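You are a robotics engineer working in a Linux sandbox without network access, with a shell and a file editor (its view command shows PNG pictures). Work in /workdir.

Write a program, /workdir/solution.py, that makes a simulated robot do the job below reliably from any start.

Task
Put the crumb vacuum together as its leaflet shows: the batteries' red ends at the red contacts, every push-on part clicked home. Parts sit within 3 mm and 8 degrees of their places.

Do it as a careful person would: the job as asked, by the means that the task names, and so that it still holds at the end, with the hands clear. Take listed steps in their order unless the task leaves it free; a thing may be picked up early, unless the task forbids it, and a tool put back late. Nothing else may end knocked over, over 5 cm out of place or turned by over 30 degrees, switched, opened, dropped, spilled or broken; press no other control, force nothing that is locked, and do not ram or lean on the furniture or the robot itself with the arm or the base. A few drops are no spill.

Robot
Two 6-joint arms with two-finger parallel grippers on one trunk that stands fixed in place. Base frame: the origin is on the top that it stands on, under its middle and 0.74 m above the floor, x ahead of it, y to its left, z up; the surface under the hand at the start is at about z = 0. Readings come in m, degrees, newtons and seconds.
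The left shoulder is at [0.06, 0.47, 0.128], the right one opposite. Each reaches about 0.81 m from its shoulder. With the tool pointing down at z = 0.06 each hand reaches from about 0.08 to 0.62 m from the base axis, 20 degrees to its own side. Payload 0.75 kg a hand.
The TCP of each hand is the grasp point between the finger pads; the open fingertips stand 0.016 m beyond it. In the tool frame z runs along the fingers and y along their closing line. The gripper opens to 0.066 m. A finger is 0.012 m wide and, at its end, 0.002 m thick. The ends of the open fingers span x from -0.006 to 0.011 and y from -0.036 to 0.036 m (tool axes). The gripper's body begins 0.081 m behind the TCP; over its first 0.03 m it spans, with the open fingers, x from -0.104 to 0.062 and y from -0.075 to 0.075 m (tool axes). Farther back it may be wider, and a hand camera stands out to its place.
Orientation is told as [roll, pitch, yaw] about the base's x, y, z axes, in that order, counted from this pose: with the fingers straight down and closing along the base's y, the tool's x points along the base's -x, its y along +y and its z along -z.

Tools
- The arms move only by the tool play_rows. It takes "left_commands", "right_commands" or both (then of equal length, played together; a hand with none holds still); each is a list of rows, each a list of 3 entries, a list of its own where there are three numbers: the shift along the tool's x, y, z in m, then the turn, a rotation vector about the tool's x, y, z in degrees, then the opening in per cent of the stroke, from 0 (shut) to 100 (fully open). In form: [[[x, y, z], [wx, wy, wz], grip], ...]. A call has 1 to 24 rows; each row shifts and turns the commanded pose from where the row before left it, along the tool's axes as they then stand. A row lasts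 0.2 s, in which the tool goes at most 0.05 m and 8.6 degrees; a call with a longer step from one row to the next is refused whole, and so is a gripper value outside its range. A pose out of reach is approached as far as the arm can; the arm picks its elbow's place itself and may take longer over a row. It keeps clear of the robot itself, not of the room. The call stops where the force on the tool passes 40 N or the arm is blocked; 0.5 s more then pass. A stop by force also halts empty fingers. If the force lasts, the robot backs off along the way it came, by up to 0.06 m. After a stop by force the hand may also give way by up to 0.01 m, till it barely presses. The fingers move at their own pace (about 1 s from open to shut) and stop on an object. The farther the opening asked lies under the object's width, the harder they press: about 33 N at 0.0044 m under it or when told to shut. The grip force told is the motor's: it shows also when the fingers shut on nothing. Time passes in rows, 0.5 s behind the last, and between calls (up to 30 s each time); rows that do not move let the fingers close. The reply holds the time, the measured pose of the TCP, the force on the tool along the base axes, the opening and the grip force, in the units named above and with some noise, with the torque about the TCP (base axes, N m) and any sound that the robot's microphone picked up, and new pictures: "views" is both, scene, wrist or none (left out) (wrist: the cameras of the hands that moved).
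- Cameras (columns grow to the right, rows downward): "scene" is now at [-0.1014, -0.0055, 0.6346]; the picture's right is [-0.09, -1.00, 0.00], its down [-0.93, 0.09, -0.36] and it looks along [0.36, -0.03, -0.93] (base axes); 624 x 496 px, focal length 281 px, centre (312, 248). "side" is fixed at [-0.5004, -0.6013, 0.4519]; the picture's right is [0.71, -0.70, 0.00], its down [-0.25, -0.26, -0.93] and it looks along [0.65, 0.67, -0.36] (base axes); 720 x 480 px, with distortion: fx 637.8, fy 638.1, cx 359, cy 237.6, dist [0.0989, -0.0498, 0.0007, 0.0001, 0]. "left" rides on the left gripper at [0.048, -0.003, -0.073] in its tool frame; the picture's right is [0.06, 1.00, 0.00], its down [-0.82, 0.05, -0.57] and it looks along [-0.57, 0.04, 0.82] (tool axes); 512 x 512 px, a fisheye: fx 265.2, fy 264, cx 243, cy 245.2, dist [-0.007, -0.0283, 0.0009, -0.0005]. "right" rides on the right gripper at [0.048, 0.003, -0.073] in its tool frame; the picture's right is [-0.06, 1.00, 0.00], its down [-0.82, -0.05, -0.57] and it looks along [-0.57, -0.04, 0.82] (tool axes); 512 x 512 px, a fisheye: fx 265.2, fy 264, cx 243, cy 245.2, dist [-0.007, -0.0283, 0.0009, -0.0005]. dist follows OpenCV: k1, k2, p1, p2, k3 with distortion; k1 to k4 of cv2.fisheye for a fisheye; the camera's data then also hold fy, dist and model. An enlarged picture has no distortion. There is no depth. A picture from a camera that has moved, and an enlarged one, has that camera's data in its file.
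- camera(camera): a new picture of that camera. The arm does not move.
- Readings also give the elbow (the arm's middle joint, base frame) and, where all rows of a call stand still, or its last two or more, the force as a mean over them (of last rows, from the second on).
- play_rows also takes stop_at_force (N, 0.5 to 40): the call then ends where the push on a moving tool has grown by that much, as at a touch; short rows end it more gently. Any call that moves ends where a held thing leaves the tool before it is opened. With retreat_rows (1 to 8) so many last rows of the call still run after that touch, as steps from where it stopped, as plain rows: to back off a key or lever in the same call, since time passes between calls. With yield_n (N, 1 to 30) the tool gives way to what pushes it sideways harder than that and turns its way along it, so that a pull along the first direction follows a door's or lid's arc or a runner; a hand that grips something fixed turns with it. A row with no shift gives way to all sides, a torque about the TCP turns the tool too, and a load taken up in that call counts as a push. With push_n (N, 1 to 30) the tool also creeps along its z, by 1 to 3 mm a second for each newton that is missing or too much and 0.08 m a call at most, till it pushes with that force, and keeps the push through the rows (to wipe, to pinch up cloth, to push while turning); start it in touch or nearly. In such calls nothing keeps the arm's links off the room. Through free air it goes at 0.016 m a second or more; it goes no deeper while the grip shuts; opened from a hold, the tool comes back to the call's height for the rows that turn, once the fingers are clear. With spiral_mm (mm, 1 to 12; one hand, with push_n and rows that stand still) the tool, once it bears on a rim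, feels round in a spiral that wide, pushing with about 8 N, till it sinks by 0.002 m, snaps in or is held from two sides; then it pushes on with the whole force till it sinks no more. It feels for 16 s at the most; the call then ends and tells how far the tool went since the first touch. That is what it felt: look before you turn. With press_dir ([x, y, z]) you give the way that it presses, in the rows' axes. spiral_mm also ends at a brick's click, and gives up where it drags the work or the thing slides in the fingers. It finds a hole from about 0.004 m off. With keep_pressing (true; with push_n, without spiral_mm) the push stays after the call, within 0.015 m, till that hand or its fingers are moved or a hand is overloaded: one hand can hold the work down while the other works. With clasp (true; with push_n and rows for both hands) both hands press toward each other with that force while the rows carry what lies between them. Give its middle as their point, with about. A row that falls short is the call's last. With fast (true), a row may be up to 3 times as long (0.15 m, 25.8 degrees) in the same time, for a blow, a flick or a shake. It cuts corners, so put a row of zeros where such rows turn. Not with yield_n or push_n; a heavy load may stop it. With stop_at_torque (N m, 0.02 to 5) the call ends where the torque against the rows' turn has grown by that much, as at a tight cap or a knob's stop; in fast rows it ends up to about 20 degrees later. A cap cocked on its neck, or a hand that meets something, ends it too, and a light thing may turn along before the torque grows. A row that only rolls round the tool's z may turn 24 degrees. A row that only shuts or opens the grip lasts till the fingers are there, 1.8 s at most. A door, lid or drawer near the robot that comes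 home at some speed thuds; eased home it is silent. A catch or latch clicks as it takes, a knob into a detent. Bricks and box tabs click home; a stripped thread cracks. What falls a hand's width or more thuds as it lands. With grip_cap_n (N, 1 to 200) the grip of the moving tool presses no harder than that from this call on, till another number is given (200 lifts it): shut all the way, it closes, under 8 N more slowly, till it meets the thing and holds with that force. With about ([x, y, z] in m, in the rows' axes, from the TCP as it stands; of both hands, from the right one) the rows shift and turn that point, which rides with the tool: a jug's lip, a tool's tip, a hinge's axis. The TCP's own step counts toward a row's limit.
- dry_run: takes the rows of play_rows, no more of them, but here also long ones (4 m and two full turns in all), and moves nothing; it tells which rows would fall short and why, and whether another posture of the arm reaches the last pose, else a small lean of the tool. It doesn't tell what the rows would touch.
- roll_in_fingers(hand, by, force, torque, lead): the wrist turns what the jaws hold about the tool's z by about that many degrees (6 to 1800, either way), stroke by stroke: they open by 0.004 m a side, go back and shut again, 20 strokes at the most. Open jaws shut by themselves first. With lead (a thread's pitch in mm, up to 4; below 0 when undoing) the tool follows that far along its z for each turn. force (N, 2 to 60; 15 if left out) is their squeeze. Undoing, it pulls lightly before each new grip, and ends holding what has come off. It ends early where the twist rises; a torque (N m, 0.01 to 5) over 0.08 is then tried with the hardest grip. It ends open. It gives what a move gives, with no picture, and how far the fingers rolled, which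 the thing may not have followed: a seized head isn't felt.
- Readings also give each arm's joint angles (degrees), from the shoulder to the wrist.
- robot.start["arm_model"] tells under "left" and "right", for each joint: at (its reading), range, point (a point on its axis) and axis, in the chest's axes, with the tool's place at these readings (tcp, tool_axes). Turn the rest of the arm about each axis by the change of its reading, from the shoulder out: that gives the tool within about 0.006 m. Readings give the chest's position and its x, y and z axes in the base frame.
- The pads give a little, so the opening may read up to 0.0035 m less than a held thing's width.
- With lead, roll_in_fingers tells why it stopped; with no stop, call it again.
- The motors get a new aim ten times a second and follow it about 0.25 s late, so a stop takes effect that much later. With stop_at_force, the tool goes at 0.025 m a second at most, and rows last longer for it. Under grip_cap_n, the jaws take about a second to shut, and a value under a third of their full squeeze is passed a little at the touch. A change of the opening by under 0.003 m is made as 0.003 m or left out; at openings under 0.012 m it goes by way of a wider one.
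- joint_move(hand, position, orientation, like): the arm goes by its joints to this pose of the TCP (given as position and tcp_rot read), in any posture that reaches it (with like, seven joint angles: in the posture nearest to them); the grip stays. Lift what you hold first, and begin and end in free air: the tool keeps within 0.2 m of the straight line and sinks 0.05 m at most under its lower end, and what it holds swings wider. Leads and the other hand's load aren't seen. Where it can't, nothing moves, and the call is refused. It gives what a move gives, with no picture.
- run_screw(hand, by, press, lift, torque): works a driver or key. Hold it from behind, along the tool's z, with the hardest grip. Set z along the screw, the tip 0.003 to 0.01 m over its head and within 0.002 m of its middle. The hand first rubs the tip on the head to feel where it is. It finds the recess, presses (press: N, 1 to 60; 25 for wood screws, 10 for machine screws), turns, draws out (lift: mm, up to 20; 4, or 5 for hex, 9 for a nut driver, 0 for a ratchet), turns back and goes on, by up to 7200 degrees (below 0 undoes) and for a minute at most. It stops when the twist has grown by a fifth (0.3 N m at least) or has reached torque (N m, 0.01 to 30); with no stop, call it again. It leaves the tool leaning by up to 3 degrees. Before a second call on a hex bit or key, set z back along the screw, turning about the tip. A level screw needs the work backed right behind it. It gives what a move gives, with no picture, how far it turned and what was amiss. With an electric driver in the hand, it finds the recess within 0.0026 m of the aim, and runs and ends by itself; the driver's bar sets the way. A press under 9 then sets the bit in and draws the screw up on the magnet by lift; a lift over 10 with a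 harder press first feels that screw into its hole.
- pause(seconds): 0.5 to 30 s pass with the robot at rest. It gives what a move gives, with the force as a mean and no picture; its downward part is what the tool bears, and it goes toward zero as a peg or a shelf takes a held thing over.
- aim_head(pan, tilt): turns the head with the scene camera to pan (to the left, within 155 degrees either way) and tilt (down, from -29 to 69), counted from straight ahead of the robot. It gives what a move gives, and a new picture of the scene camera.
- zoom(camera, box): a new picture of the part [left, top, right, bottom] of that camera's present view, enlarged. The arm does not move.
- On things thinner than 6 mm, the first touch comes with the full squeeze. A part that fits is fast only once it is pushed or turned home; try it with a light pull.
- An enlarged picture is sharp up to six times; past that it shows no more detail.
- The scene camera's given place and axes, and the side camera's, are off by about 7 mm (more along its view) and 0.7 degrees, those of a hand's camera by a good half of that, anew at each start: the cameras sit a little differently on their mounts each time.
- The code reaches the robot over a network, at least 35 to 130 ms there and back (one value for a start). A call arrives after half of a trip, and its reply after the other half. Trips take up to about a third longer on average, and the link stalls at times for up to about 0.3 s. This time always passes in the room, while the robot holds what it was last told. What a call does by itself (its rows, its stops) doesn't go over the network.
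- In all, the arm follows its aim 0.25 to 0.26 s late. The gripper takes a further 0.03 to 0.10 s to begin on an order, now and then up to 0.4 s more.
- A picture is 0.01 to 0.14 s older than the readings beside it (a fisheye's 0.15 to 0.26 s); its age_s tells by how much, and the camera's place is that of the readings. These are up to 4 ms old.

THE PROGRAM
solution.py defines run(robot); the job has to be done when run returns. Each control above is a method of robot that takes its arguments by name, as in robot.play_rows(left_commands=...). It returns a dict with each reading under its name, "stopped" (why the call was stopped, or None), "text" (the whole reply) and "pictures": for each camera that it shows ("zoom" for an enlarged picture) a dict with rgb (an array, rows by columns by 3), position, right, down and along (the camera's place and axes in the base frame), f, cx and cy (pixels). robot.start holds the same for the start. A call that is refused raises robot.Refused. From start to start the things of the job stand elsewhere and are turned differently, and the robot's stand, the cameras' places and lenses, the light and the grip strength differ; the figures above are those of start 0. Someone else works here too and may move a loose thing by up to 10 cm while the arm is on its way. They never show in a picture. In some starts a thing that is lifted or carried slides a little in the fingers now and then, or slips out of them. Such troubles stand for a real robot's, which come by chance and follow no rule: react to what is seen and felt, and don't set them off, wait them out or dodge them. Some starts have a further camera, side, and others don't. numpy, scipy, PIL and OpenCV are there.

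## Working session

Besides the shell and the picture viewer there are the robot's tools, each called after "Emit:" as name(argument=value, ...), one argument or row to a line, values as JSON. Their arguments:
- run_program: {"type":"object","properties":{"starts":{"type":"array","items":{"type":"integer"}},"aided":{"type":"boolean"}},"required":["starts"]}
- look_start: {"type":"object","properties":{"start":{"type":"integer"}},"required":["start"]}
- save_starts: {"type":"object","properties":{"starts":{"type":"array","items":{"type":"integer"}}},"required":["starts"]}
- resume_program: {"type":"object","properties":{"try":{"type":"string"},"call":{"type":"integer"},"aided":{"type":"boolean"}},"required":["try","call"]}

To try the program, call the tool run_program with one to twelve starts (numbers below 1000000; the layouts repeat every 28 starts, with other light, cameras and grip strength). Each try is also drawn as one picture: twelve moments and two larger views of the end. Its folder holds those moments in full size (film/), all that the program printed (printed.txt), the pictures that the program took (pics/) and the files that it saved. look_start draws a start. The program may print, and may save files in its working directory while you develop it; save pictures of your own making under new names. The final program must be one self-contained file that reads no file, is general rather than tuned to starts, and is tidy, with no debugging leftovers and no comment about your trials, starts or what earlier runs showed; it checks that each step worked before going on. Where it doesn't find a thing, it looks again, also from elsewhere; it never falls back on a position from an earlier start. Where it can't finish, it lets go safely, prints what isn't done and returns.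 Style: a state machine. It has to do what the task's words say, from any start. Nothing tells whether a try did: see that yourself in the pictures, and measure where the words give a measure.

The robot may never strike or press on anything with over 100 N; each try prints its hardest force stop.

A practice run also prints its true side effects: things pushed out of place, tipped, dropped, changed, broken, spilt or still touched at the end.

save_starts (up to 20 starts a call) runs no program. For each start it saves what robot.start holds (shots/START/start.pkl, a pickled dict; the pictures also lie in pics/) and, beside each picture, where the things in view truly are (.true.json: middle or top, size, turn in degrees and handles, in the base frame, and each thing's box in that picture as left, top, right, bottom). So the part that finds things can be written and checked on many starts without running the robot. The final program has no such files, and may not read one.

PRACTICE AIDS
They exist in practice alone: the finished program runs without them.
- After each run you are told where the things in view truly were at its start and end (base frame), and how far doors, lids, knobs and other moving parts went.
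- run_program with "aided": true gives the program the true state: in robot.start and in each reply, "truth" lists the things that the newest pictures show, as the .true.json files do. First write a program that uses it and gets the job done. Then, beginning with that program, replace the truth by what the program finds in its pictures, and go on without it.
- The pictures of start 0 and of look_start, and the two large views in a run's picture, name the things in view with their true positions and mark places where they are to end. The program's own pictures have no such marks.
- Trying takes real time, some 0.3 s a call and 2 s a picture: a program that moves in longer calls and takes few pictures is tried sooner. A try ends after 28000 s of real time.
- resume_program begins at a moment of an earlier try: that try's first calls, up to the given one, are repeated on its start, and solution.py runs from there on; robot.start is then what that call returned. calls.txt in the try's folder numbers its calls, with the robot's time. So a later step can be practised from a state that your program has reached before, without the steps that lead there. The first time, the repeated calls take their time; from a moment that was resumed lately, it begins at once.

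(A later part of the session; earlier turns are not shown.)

```bash
cd /workdir && wc -l src/*.py && cat src/g_steps.py && cat src/i_job.py
```

```text
  119 src/a_geom.py
  101 src/b_view.py
  264 src/c_model.py
   61 src/d_parts.py
  357 src/e_arm.py
  144 src/f_scene.py
   65 src/g_steps.py
  201 src/h_bench.py
  324 src/i_job.py
 1636 total
# ---------------------------------------------------------------- the leaflet's steps

ALL_ROUND = range(0, 360, 15)


def from_above(height, yaws=ALL_ROUND):
    """Poses of the tool in a standing part's frame, with the fingers' ends at a height in mm."""
    return [upright(height * MM * UP, yaw) @ pose(TOOL_DOWN) @ shift(*-TIP) for yaw in yaws]


def across(along, depth, yaw, lean=0):
    """A pose of the tool in a lying part's frame, with the fingers' ends so many mm along its axis and under
    it.  At yaw 0 the camera is toward the part's bottom; a lean takes the wrist away from the camera's side."""
    turned = pose(from_rpy([0, 0, yaw]) @ turn([0, 1, 0], lean), np.array([along, 0, -depth]) * MM)
    return inverse(lying((0, 0, 0), 0)) @ turned @ shift(*-TIP)


class Step:
    """One part put on its base.  Lengths are given in mm and forces in N.

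    seat: the part's pose in the base's frame; entry: how far over the seat it can first touch;
    grips: ways to hold it for fitting; spare: ways to hold it only to lay it down better;
    width: its thickness between the fingers; shut: how far they close, if it is soft;
    force: how hard it may be pushed while held; short: how far over its seat it is let go;
    presses: ways to push it home with the fingertips, which then stand span apart; snaps: whether it clicks.
    """

    def __init__(self, part, base, seat, entry, grips, width, presses, span=0, spare=(), shut=0, force=34, short=0,
                 snaps=True):
        self.part, self.base, self.seat, self.force, self.snaps = part, base, seat, force, snaps
        self.grips, self.spare, self.presses = grips, spare, presses
        self.entry, self.width, self.span, self.shut, self.short = np.array([entry, width, span, shut, short]) * MM


def leaflet():
    """The steps that build the vacuum, beginning with the dust pot that stands on the table."""
    pot = Part('dust pot', POT, [], standing(POT))
    valve = Part('inlet valve', VALVE, [(ORANGE, 8, 10)], standing(VALVE))
    mesh = Part('mesh filter', FILTER, [(BLUE, 42.3, 8)], standing(FILTER))
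    housing = Part('fan housing', HOUSING, [(WHITE, 36, 12)], standing(HOUSING))
    fan = Part('fan wheel', FAN, [(RED, 17, 5)], standing(FAN))
    deck = Part('battery deck', DECK, [(GREY, 42, 14)], standing(DECK))
    motor = Part('motor', MOTOR, [(DARK, 8, 12)], on_its_side(MOTOR) + standing(MOTOR))
    shell = Part('top shell', SHELL, [(TEAL, 36, 30)], standing(SHELL))
    button = Part('push button', BUTTON, [(WHITE, 4, 20)], standing(BUTTON))
    slanting = [upright((0, 0, 0), yaw) @ across(18, 4, 0, lean) for lean in (30, 22) for yaw in ALL_ROUND]
    batteries = [
        Step(Part(name, BATTERY, [(RED, 2, 18), (DARK, 2, -8)], on_its_side(BATTERY)), deck,
             lying((sign * 28 * MM, 0, 20.9 * MM), sign * 90), 12, [across(16, 3, 0), across(-16, 3, 180)], 14,
             [across(0, -7, yaw) for yaw in (90, 270)], span=20, spare=[across(0, 3, yaw) for yaw in (0, 180)], force=3)
        for name, sign in (('first battery', 1), ('second battery', -1))]
    return [
        Step(pot, None, np.eye(4), 0, from_above(8), 22.2, []),
        Step(valve, pot, shift(z=12 * MM), 6, from_above(3), 29.6, from_above(10), span=14, shut=25, force=9),
        Step(mesh, pot, shift(z=29 * MM), 13, from_above(5, (0, 180)), 6, from_above(12), force=9, snaps=False),
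        Step(housing, pot, shift(z=34 * MM), 8, from_above(13.3), 5, from_above(12), span=44),
        Step(fan, housing, shift(z=12 * MM), 8.5, from_above(11.5), 14.1, from_above(17), force=14, snaps=False),
        Step(deck, housing, shift(z=27 * MM), 5, from_above(17, (0, 180)), 31.2, from_above(13.9, (0, 180)), span=40),
        Step(motor, deck, shift(z=15 * MM), 18, slanting + from_above(18), 24, from_above(26), force=3, short=5,
             snaps=False, spare=[across(along, 4, yaw) for along in (13, 6, 20) for yaw in (0, 180)]),
        *batteries,
        Step(shell, deck, shift(z=8 * MM), 6, from_above(40), 41.8, from_above(49.9), span=31),
        Step(button, shell, shift(z=38 * MM), 12, from_above(13), 22.9, from_above(20))]


# ---------------------------------------------------------------- the job

MOST_SETBACKS = 8           # in one step
# Where a part is aimed after it has missed its opening: mm along and across the camera's line of sight.
AIMS = np.array([(0, 0, 0), (0, 0, 0), (1.7, 0, 0), (-1.7, 0, 0), (0, 1.6, 0), (0, -1.6, 0), (3.2, 0, 0), (-3.2, 0, 0)]) * MM


class Job(Bench):
    """The state machine: each state is a method that returns the next one."""

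    def __init__(self, robot):
        super().__init__(robot)
        self.sighted = False        # the hand has measured the stack since the head last looked
        self.fitted = False         # the part has been let go on the stack
        self.setbacks = self.misses = self.pressings = 0

    def run(self):
        state = self.prepare
        state = dev_job(self, state)  #DEV
        while state:
            state = dev_state(self, state)  #DEV
            try:
                state = state()
            except (Setback, self.robot.Refused) as trouble:
                print(f'Setback in "{state.__name__}": {trouble}')
                dev_setback(state, trouble)  #DEV
                self.setbacks += 1
                state = self.recover if self.setbacks <= MOST_SETBACKS else self.give_up

    # ---- getting the lie of the land

    def prepare(self):
        """Both hands go out of the head's view and learn how their cameras sit."""
        for arm in self.arms:
            arm.go(at_height(arm.goal, 0.25), PARKED[arm.side], step=0.045)
            arm.anchor()
            arm.find_fingers()
        return self.survey

    def survey(self):
        """The head finds the stack and the loose parts."""
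        self.park()
        self.scene.photograph()
        seen = []
        for part in sorted([self.stack] + [step.part for step in self.todo], key=lambda p: (not p.patches, -p.shape.size)):
            if self.scene.find(part, seen, self.scene.views):
                seen.append(part)
        dev_survey(self)  #DEV
        self.sighted = False
        return self.plan

    def look_around(self):
        """The hands look from above for what the head hasn't found."""
        missing = self.stack if self.stack.T is None else self.part
        others = [part for part in self.loose() + [self.stack] if part.T is not None]
        for self.arm in self.arms:
            side = np.sign(self.arm.chain.shoulder[1])
            for x, y in ((0.22, 0.26), (0.22, 0.06), (0.08, 0.2)):
                self.hover(np.array([x, side * y, 0.16]))
                if self.scene.find(missing, others, [self.arm.look()]):
                    missing.T = moved(missing.T, -self.arm.drift)
                    break
            self.park()
            if missing.T is not None:
                return self.plan
        raise Setback(f'the {missing.name} is nowhere to be seen')

    def plan(self):
        """Chooses the hand for the next step, and sees that it knows where the stack stands."""
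        if not self.todo:
            return self.finish
        if self.stack.T is None or self.part.T is None:
            return self.survey if self.sighted else self.look_around
        arm, work = self.nearest_arm(self.part.middle()), self.locate
        if apart(self.stack.middle(), arm.chain.shoulder) > REACH:
            arm, work = self.nearest_arm(self.stack.middle()), self.shift_stack
        if self.sighted:
            return work if arm is self.arm else self.survey
        self.arm, self.site = arm, upright(self.stack.T[:3, 3] + arm.drift, heading(self.site[:, 0]))
        return self.inspect if arm.calibrated else self.calibrate

    def calibrate(self):
        """The hand looks at the stack from several sides, to learn by how much its readings are off."""
        arm, top, sightings = self.arm, shift(z=self.stack.shape.top), []
        radius, heights = 0.035, (0, -5, 5, -10, 10, -15, 15)
        for swing, lean in ((0, 0), (-55, 0), (50, 0), (0, -20)):
            self.hover((self.site @ top)[:3, 3], swing, lean)
            self.measure_stack(radius, (10, 10, 10, 4, 0), heights=heights)
            sightings.append((arm.joints, inverse(arm.tool) @ self.site @ top))
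            arm.learn(sightings, (self.stack.T @ top)[:3, 3])
            self.site = arm.tool @ sightings[-1][1] @ inverse(top)
            radius, heights = 0.012, (0, -4, 4)
        arm.calibrated = True
        return self.inspect

    def inspect(self):
        """The hand measures the stack from straight above."""
        before = self.site
        self.hover(apply(before, self.stack.shape.top * UP))
        self.measure_stack(0.02, heights=(0, -4, 4))
        self.arm.drift = flat((self.site - self.stack.T)[:3, 3])
        self.sighted = apart(before[:3, 3], self.site[:3, 3]) < 8 * MM
        return self.plan if self.sighted else self.inspect

    def shift_stack(self):
        """Takes the stack by its uppermost middle part and slides it to where both hands reach it."""
        arm, step = self.arm, [step for step in self.done if tilt_of(step.seat) < 45][-1]
        spots = grid((0.12, 0.26), (-0.04, 0.04), 0.01)
        spots = spots[np.argsort([max(apart(spot, a.chain.shoulder) for a in self.arms) + 0.5 * apart(spot, self.site[:3, 3])
                                  + np.abs(spot[1]) for spot in spots])]
        way = flat(self.free_spot(spots, 0.075, but=self.stack) - self.site[:3, 3])
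        T = self.site @ self.stack.placed[step.part]
        if step.part.shape.period == 180:
            T = self.measure(step.part, [T], 3 * MM, (3, 3, 1.5, 1, 0))
        tools = [T @ grip for grip in step.grips if angle_between(grip[:3, 2], -UP) < 5]
        self.travel((moved(tool, 0.035 * UP) for tool in easiest((arm.effort(tool), tool) for tool in tools)), 0)
        tool = max(tools, key=lambda tool: np.sum(tool[:3, :3] * arm.goal[:3, :3]))
        arm.grip(step.width + 2 * FINGER_ROOM)
        arm.glide(tool)
        arm.grip(step.shut)
        arm.go(moved(tool, 2 * MM * UP), moved(tool, way + 2 * MM * UP), moved(tool, way), step=4 * MM, stay=True)
        arm.grip(step.width + 2 * FINGER_ROOM)
        arm.rise(0.035)
        self.site = moved(self.site, way)
        return self.survey

    # ---- one step of the leaflet

    def locate(self):
        """The hand measures the next part from above."""
        arm, step, part = self.arm, self.step, self.part
        self.found = moved(part.T, arm.drift)
        point = flat(part.middle(self.found)) + part.top(self.found) * UP
        tools = self.grasps(self.found, step.grips) or self.grasps(self.found, step.spare) or [pose(arm.facing(point))]
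        self.hover(point, wrap(heading(-tools[0][:, 0]) - heading(point - arm.chain.shoulder)))
        self.measure_part(0.022, heights=(0, -4, 4))
        arm.drift = flat(part.middle(self.found) - part.middle())
        if part.shape is BATTERY:
            self.found = red_end_first(arm.look(), self.found, 18, 7)
        return self.pick

    def pick(self):
        """Grips the part, in a way that lets it be fitted if there is one, and lifts it."""
        arm, step, part = self.arm, self.step, self.part
        fitting = (tool for tool in self.grasps(self.found, step.grips) if self.placements(inverse(tool) @ self.found))
        for tools, then in ((fitting, self.carry), (self.grasps(self.found, step.spare), self.put_down)):
            tool = next((tool for tool in tools if arm.reaches([moved(tool, 0.04 * UP), tool])), None)
            if tool is not None:
                break
        else:
            raise Setback(f'the fingers cannot get at the {part.name}')
        self.grip = inverse(self.found) @ tool
        over = moved(tool, (part.top(self.found) - apply(tool, TIP)[2] + 14 * MM) * UP)
        arm.go(at_height(over, max(over[2, 3], arm.goal[2, 3] - 0.01)), over, step=0.02, stay=True)
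        self.measure_part(4 * MM, covers=[(self.stack.shape, self.site)])
        arm.grip(step.width + 2 * FINGER_ROOM)
        arm.glide(self.found @ self.grip)
        note('  at grip', (arm.tool - self.found @ self.grip)[:3, 3] / MM, arm.force)  #DEV
        arm.grip(step.shut)
        note('  width', arm.width / MM)  #DEV
        if not max(step.width - 6 * MM, step.shut + 0.5 * MM) < arm.width < step.width + 1.5 * MM:
            raise Setback(f'the fingers missed the {part.name}')
        self.held = inverse(arm.tool) @ self.found
        self.held[1, 3] = 0
        part.T, self.fitted, arm.clicked, self.misses, self.pressings = None, False, False, 0, 0
        arm.rise(0.02, step=5 * MM)
        self.measure_load()
        return then

    def carry(self):
        """Takes the part over its seat and measures the two against each other."""
        arm, step = self.arm, self.step
        wide = self.part.shape.radius > 40 * MM     # it has to be held aside for the stack to show
        self.travel((moved(tool, (step.entry + 20 * MM) * UP - 20 * MM * wide * unit(flat(tool[:3, 0])))
                     for tool in self.placements(self.held)), 0)
        self.measure_load()
        covers = [(self.part.shape, arm.tool @ self.held)]
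        if wide:
            self.measure_stack(1 * MM, (1, 1, 0.3, 0.3, 0), covers)
        elif angle_between(arm.tool[:3, 2], -UP) > 45:
            self.measure_stack(5 * MM, (4, 4, 4, 3, 0), covers)
        else:
            self.measure_stack(5 * MM, (3, 3, 1.5, 0.7, 0), covers)
        return self.insert

    def insert(self):
        """Lowers the part into its seat and pushes it as hard as the grip allows.  If it misses the opening it
        is lifted again and aimed a little differently."""
        arm, step = self.arm, self.step
        tools = self.placements(self.held)
        if not tools or self.misses == len(AIMS) or angle_between(self.held[2, :3], self.grip[:3, 2]) > 25:
            raise Setback(f'the {self.part.name} does not go in as it is held')
        tool = max(tools, key=lambda tool: np.sum(tool[:3, :3] * arm.goal[:3, :3]))
        tool = moved(tool, turn(UP, heading(tool[:, 1]) + 90) @ AIMS[self.misses])
        point = apply(self.held, self.part.shape.bottom * UP * (tilt_of(step.seat) < 45))
        inside = step.entry - step.short - 3 * MM
        arm.go(at_height(tool, arm.goal[2, 3]), step=0.008, stay=True)
        arm.glide(moved(tool, (step.entry + 2 * MM) * self.site[:3, 2]), point)
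        left = arm.push(moved(tool, step.short * UP), point, step.force, inside, 0 if step.short else 1.5 * MM)
        note('  left', left / MM, arm.clicked)  #DEV
        if left > inside:
            self.misses += 1
            arm.rise(0.015, step=5 * MM)
            return self.carry
        self.fitted = True
        self.let_go()
        return self.check

    def check(self):
        """Looks how the part sits.  It is done once it has clicked, or lies flush if it has no catch."""
        arm, step, part = self.arm, self.step, self.part
        self.hover(flat(part.middle(self.found)) + part.top(self.found) * UP, (0, 45, -45)[self.setbacks % 3], spread=0)
        self.fitted = arm.clicked
        if not part.outer:
            self.measure_stack(6 * MM, covers=[(part.shape, self.found)])
        over = (part.middle(self.found) - part.middle(self.seat))[2]
        self.found = levelled(moved(self.found, -over * UP), part.shape, heading(self.found[:, 0]))
        self.measure_part(6 * MM, np.arange(0, max(over / MM, 0) + 4, 3), [(self.stack.shape, self.site)])
        self.fitted = True
        off = part.middle(self.found) - part.middle(self.seat)
        askew = angle_between(self.found[:3, 2], self.seat[:3, 2])
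        note('  sits', off / MM, askew)  #DEV
        if not arm.clicked and (askew > 6 or off[2] > step.entry - 2 * MM or np.hypot(*off[:2]) > (8 if part.outer else 3) * MM):
            self.setbacks += 1
            return self.pick if self.setbacks <= MOST_SETBACKS else self.give_up
        if arm.clicked or off[2] < 1.5 * MM and (not step.snaps or self.pressings == 3):
            return self.accept
        if self.pressings == 3:
            raise Setback(f'the {part.name} does not go home')
        return self.press

    def press(self):
        """Pushes the part home with the fingertips."""
        arm, step = self.arm, self.step
        off = self.part.middle(self.found) - self.part.middle(self.seat)
        T = moved(self.found if self.part.outer else self.seat, -off[2] * UP * self.part.outer)
        tools, proud = easiest((arm.effort(T @ way), T @ way) for way in step.presses), max(off[2], 0)
        arm.opening = step.span
        self.travel((moved(tool, (proud + 20 * MM) * UP) for tool in tools), 0)
        tool = max(tools, key=lambda tool: np.sum(tool[:3, :3] * arm.goal[:3, :3]))
        arm.grip(step.span)
        arm.glide(moved(tool, (proud + 2.5 * MM) * UP))
        self.pressings += 1
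        left = arm.push(tool, TIP, 34 if step.snaps else 9, beyond=4 * MM)
        note('  left', left / MM, arm.clicked)  #DEV
        self.found = moved(self.found, (max(left, 0) - proud) * UP)
        arm.rise(0.02, step=6 * MM)
        return self.check

    def accept(self):
        """Counts the part as built in."""
        step, part, T = self.step, self.part, self.stack.T
        if step.snaps and not self.arm.clicked:
            print(f'The {part.name} sits flush after a firm push, but no click was heard.')
        place = self.stack.placed[step.base] @ step.seat
        if part.outer:
            self.site = self.found @ inverse(place)
        self.stack = Stack({**self.stack.placed, part: place})
        self.stack.T = T
        self.done.append(self.todo.pop(0))
        self.fitted, self.setbacks = False, 0
        if part.outer:
            self.measure_stack(4 * MM)
        if part.shape in (DECK, MOTOR):
            view = self.arm.look()
            for later in (later for later in self.todo if later.part.shape is BATTERY):
                deck = self.site @ self.stack.placed[later.base]
                later.seat = inverse(deck) @ red_end_first(view, deck @ later.seat, 27.3, 4)
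        return self.plan

    # ---- when something goes wrong

    def recover(self):
        """Gets the hand clear and goes on from what it then holds and sees."""
        arm = self.arm
        if self.held is not None:
            arm.grip(self.step.shut)
            if arm.width < self.step.shut + 0.6 * MM:
                self.found, self.held = arm.tool @ self.held, None
                self.fitted = apart(self.part.middle(self.found), self.site[:3, 3]) < 0.04
        if self.held is None:
            arm.grip(arm.width + 6 * MM)
        arm.ease()
        arm.rise(0.025)
        if self.held is not None:
            return self.put_down
        if self.fitted:
            return self.accept if arm.clicked and self.setbacks > 2 else self.check
        return self.survey if all(arm.mount is not None for arm in self.arms) else self.prepare

    def put_down(self):
        """Lays the part on a free spot, turned so that it can be gripped well."""
        arm, step, part = self.arm, self.step, self.part
        side = np.sign(arm.chain.shoulder[1])
        spots = grid((0.08, 0.28), (0.1, 0.34), 0.01) * (1, side, 1)
        spots = spots[np.argsort([abs(apart(spot, arm.chain.shoulder) - 0.33) for spot in spots])]
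        spot = self.free_spot(spots, part.shape.size + 0.025)
        rest = part.rests[0 if angle_between(self.grip[:3, 2], -UP) > 45 and len(part.rests) > 1 else -1]
        rests = [upright(spot, yaw) @ rest for yaw in ALL_ROUND]
        tools = easiest((arm.effort(T @ self.grip) + 2 * arm.effort(T @ step.grips[0]), T @ self.grip) for T in rests)
        self.travel((moved(tool, 0.015 * UP) for tool in tools), 0)
        tool = max(tools, key=lambda tool: np.sum(tool[:3, :3] * arm.goal[:3, :3]))
        arm.push(tool, TIP, 3)
        self.let_go()
        return self.survey

    def give_up(self):
        """Sets down what is held, takes the hand away and tells what is left."""
        arm = self.arm
        for action in (lambda: self.held is None or arm.push(at_height(arm.goal, 0), TIP, 3),
                       lambda: self.held is None or self.let_go(), self.park):
            try:
                action()
            except (Setback, self.robot.Refused):
                pass
        print('Not done:', ', '.join(step.part.name for step in self.todo) or 'taking the hands away')

    def finish(self):
        self.park()
        print('The crumb vacuum is put together.')


def run(robot):
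    Job(robot).run()
```

```bash
cd /workdir && cat src/h_bench.py && cat build.sh
```

```text
# ---------------------------------------------------------------- the bench

PARKED = {side: pose(TOOL_DOWN, (0.27, y, 0.25)) for side, y in (('left', 0.42), ('right', -0.42))}
REACH = 0.535               # from a shoulder to the farthest place where its arm can build
FINGER_ROOM = 5 * MM        # between each open finger and the part
GOOD_FIT = 0.42


def at_height(T, z):
    return moved(T, (z - T[2, 3]) * UP)


def varied(T, centre, heights=(0,), turns=((0, 0, 0),)):
    """The pose raised by each of the heights (mm) and turned about the centre by each rotation vector (degrees)."""
    return [pose(rotation_by(np.radians(vector)), centre + height * MM * UP) @ shift(*-centre) @ T
            for height in heights for vector in turns]


def tilts(*angles):
    return [bearing(way) * angle for angle in angles for way in range(0, 360, 45)]


def levelled(T, shape, yaw, within=5):
    """A measured pose set level, unless it is really askew; a standing part is also spun to near the yaw."""
    if abs(tilt_of(T) - 90) < within:
        return lying(apply(T, shape.middle), heading(T[:, 2])) @ shift(*-shape.middle)
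    spin = wrap(yaw - heading(T[:, 0]))
    if tilt_of(T) < 45:
        T = T @ upright((0, 0, 0), spin - wrap(spin, 180) * (shape.period == 180))
    return upright(T[:3, 3], heading(T[:, 0])) if tilt_of(T) < within else T


def easiest(options):
    """The poses among (cost, pose) pairs that can be had at all, the cheapest first."""
    return [T for cost, T in sorted(options, key=lambda option: option[0]) if np.isfinite(cost)]


class Bench:
    """What is known of the work, and the moves and measurements that the states share."""

    def __init__(self, robot):
        self.robot, self.scene = robot, Scene(robot)
        self.arms = [Arm(robot, side) for side in PARKED]
        self.arm = self.arms[0]                 # the one at work; the other is parked
        first, *self.todo = leaflet()
        self.done = [first]
        self.stack = Stack({first.part: first.seat})
        self.site = np.eye(4)                   # the stack's pose, as the hand measures it
        self.found = None                       # the part's pose, as the hand measures it
        self.grip = self.held = None            # the tool's planned pose on the part; the part's on the tool

    @property
    def step(self):
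        return self.todo[0]

    @property
    def part(self):
        return self.step.part

    @property
    def seat(self):
        return self.site @ self.stack.placed[self.step.base] @ self.step.seat

    def loose(self):
        return [step.part for step in self.todo if step.part.T is not None]

    def nearest_arm(self, point):
        return min(self.arms, key=lambda arm: apart(point, arm.chain.shoulder))

    # ---- room to move

    def obstacles(self, but=None):
        """Points on all that stands on the table, as the hand would measure them."""
        points = [apply(part.T, part.surface) + self.arm.drift for part in self.loose() if part is not but]
        points += [apply(T, TRAYS[side].surface()) + self.arm.drift for side, T in self.scene.trays.items()]
        if self.stack.T is not None and self.stack is not but:
            points.append(apply(self.site, self.stack.surface))
        return np.concatenate([np.zeros((1, 3))] + points)

    def lifted(self, tool, points, margin, spread):
        """The lowest pose, from this one straight up, at which the hand and its load clear the points."""
        points = points[np.hypot(*(points - tool[:3, 3])[:, :2].T) < 0.25]
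        if self.held is not None:
            load = apply(tool @ self.held, self.part.surface)
            middle = load.mean(0)
            under = np.hypot(*(points - middle)[:, :2].T) < np.hypot(*(load - middle)[:, :2].T).max() + spread
            tool = moved(tool, max(points[under, 2].max(initial=TRAY_FLOOR) + margin - load[:, 2].min(), 0) * UP)
        while clearance(tool, self.arm.opening, points, spread) < margin:
            tool = moved(tool, 4 * MM * UP)
        return tool

    def travel(self, goals, spread=20 * MM):
        """Goes to the first of the goals that can be reached, over all that is in the way but as low as is safe.
        spread: how far things near the goal may lie from where they are thought to be."""
        arm, points = self.arm, self.obstacles()
        for goal in goals:
            goal = self.lifted(goal, points, 6 * MM, spread)
            try:
                line = [arm.goal] + [arm.chain.place(q + arm.offsets) for q in arm.course([goal], 0.04)]
            except Setback:
                continue
            needed = [self.lifted(T, points, 10 * MM, 20 * MM)[2, 3] for T in line]
            for least in (0, 0.12, 0.18):
                heights = [max(least, *needed[max(k - 1, 0):k + 2]) for k in range(len(line))]
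                path = [at_height(T, z) for T, z in zip(line, heights)] + [goal]
                if arm.reaches(path):
                    arm.go(path[0], step=0.015)
                    return arm.go(*path[1:], step=0.045, stay=True)
        raise Setback(f'the {arm.side} hand has no way to its goal')

    def hover(self, point, swing=0, lean=0, spread=20 * MM):
        """Brings the open hand over a point to look at it, turned as asked or as near to that as it can be."""
        arm = self.arm
        arm.opening = STROKE
        turns = [arm.facing(point, share * swing) @ turn([0, 1, 0], lean + more)
                 for more in (0, -20, 15) for share in (1, 0.5, 0)[:3 if swing else 1]]
        self.travel((pose(R, point - R @ (0.01, 0, 0.056)) for R in turns), spread)

    def park(self):
        if np.abs(self.arm.goal - PARKED[self.arm.side]).max() > 0.05:
            self.travel([PARKED[self.arm.side]])

    def let_go(self):
        """Opens the fingers a little and draws them back."""
        arm = self.arm
        arm.grip(self.step.width + (4 * MM if self.part.shape is BATTERY else 2 * FINGER_ROOM))
        self.found, self.held = arm.tool @ self.held, None
        self.part.T = moved(self.found, -arm.drift)
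        arm.go(arm.goal @ shift(z=-0.03), step=6 * MM)

    def free_spot(self, spots, enough, but=None):
        """The first of the spots with enough room round it, or else the one with the most."""
        points = self.obstacles(but)
        room = KDTree(points[points[:, 2] > 2 * TRAY_FLOOR, :2]).query(spots[:, :2])[0]
        spot = spots[np.argmax(np.minimum(room, enough))]
        return spot + self.scene.floor(spot - self.arm.drift) * UP

    # ---- measuring with the hand's camera

    def measure(self, part, guesses, radius, slack, covers=(), wider=(), shapes=None):
        """The part's pose in a new picture.  It is sought within radius of the guesses, and then of the wider ones."""
        view = self.arm.look(part.middle(guesses[0]), part.shape.size + radius + 10 * MM * bool(wider))
        for starts, more in ((guesses, 0), (wider, 10 * MM)):
            if starts:
                found = max((search(view, shape, starts, radius + more, slack, covers)
                             for shape in shapes or [part.shape]), key=lambda f: f.support)
                dev_fit(self.arm, part, view, starts[0], found, covers)  #DEV
                if found.support > GOOD_FIT:
                    return found.T
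        raise Setback(f'the {part.name} is not where it was expected')

    def measure_part(self, radius, heights=(0,), covers=()):
        """Measures the next part where it rests, level or askew."""
        T, middle = self.found, self.part.middle(self.found)
        turns = [UP * yaw for yaw in (0, -8, 8)[:3 if tilt_of(T) > 45 else 1]]
        T = self.measure(self.part, varied(T, middle, heights, turns), radius, (10, 10, 3, 3, 0), covers,
                         wider=varied(T, middle, (2, 7, 12), tilts(8, 17)))
        self.found = levelled(T, self.part.shape, heading(self.found[:, 0]))

    def measure_load(self):
        """Measures the part in the fingers, where it may have slid or swung."""
        arm, step, shapes = self.arm, self.step, None
        if step.shut:
            shares = np.minimum(arm.width / step.width + np.arange(-0.01, 0.045, 0.01), 1)
            shapes = [step.part.shape.squashed(share) for share in np.unique(shares)]
            self.held = self.held @ upright((0, 0, 0), heading(inverse(self.held)[:, 0]))
        T, pads = arm.tool @ self.held, apply(arm.tool, TIP - 4 * MM * UP)
        swings = [arm.tool[:3, 1] * angle for angle in range(-40, 41, 8)]
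        T = self.measure(step.part, varied(T, pads, (0, -3, 3)), 4 * MM, (3, 3, 3, 4, 0), shapes=shapes,
                         wider=varied(T, pads, (0, -4, -8), swings))
        self.held = inverse(arm.tool) @ T

    def measure_stack(self, radius, slack=(10, 10, 1.5, 0.7, 0), covers=(), heights=(0,)):
        """Measures what is built.  The tilt that it seems to have is kept: that is the hand's own error."""
        shape, yaw = self.stack.shape, heading(self.site[:, 0])
        guess = upright(apply(self.site, shape.top * UP) - shape.top * UP, yaw)
        T = self.measure(self.stack, varied(guess, shape.middle, heights), radius, slack, covers)
        spin = yaw - heading(T[:, 0])
        self.site = T @ upright((0, 0, 0), spin - wrap(spin, 180) * bool(shape.period))

    # ---- planning

    def grasps(self, T, grips):
        """The tool's poses that grip the part at T clear of all else: the best first."""
        points, options = self.obstacles(self.part), []
        for tool in (T @ grip for grip in grips):
            lean, slope = angle_between(tool[:3, 2], -UP), abs(angle_between(tool[:3, 1], UP) - 90)
            if lean < 65 and slope < 25:
                room = clearance(tool, self.step.width + 2 * FINGER_ROOM, points) / MM
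                if room > -2:
                    awkward = slope / 3 + min(lean, abs(lean - 30)) / 15
                    options.append((self.arm.effort(tool) + awkward - 3 * min(room, 5), tool))
        return easiest(options)

    def placements(self, held):
        """The tool's poses that put the part, so held, on its seat: the easiest first."""
        spins = [-heading(inverse(held)[:, 2])] if tilt_of(self.seat) > 45 else range(0, 360, 10)
        tools = [self.seat @ upright((0, 0, 0), spin) @ inverse(held) for spin in spins]
        return easiest((self.arm.effort(moved(tool, 0.03 * UP)), tool) for tool in tools)


#!/bin/bash
# build.sh [final | python lines for the dev build]
cd /workdir
if [ "$1" = final ]; then cat src/*.py | grep -v '#DEV$' > solution.py
else { cat src/*.py dev/hooks.py; echo "STOP=99"; printf '%s\n' "$@"; } > solution.py; fi
python3 -m py_compile solution.py && wc -l solution.py
```

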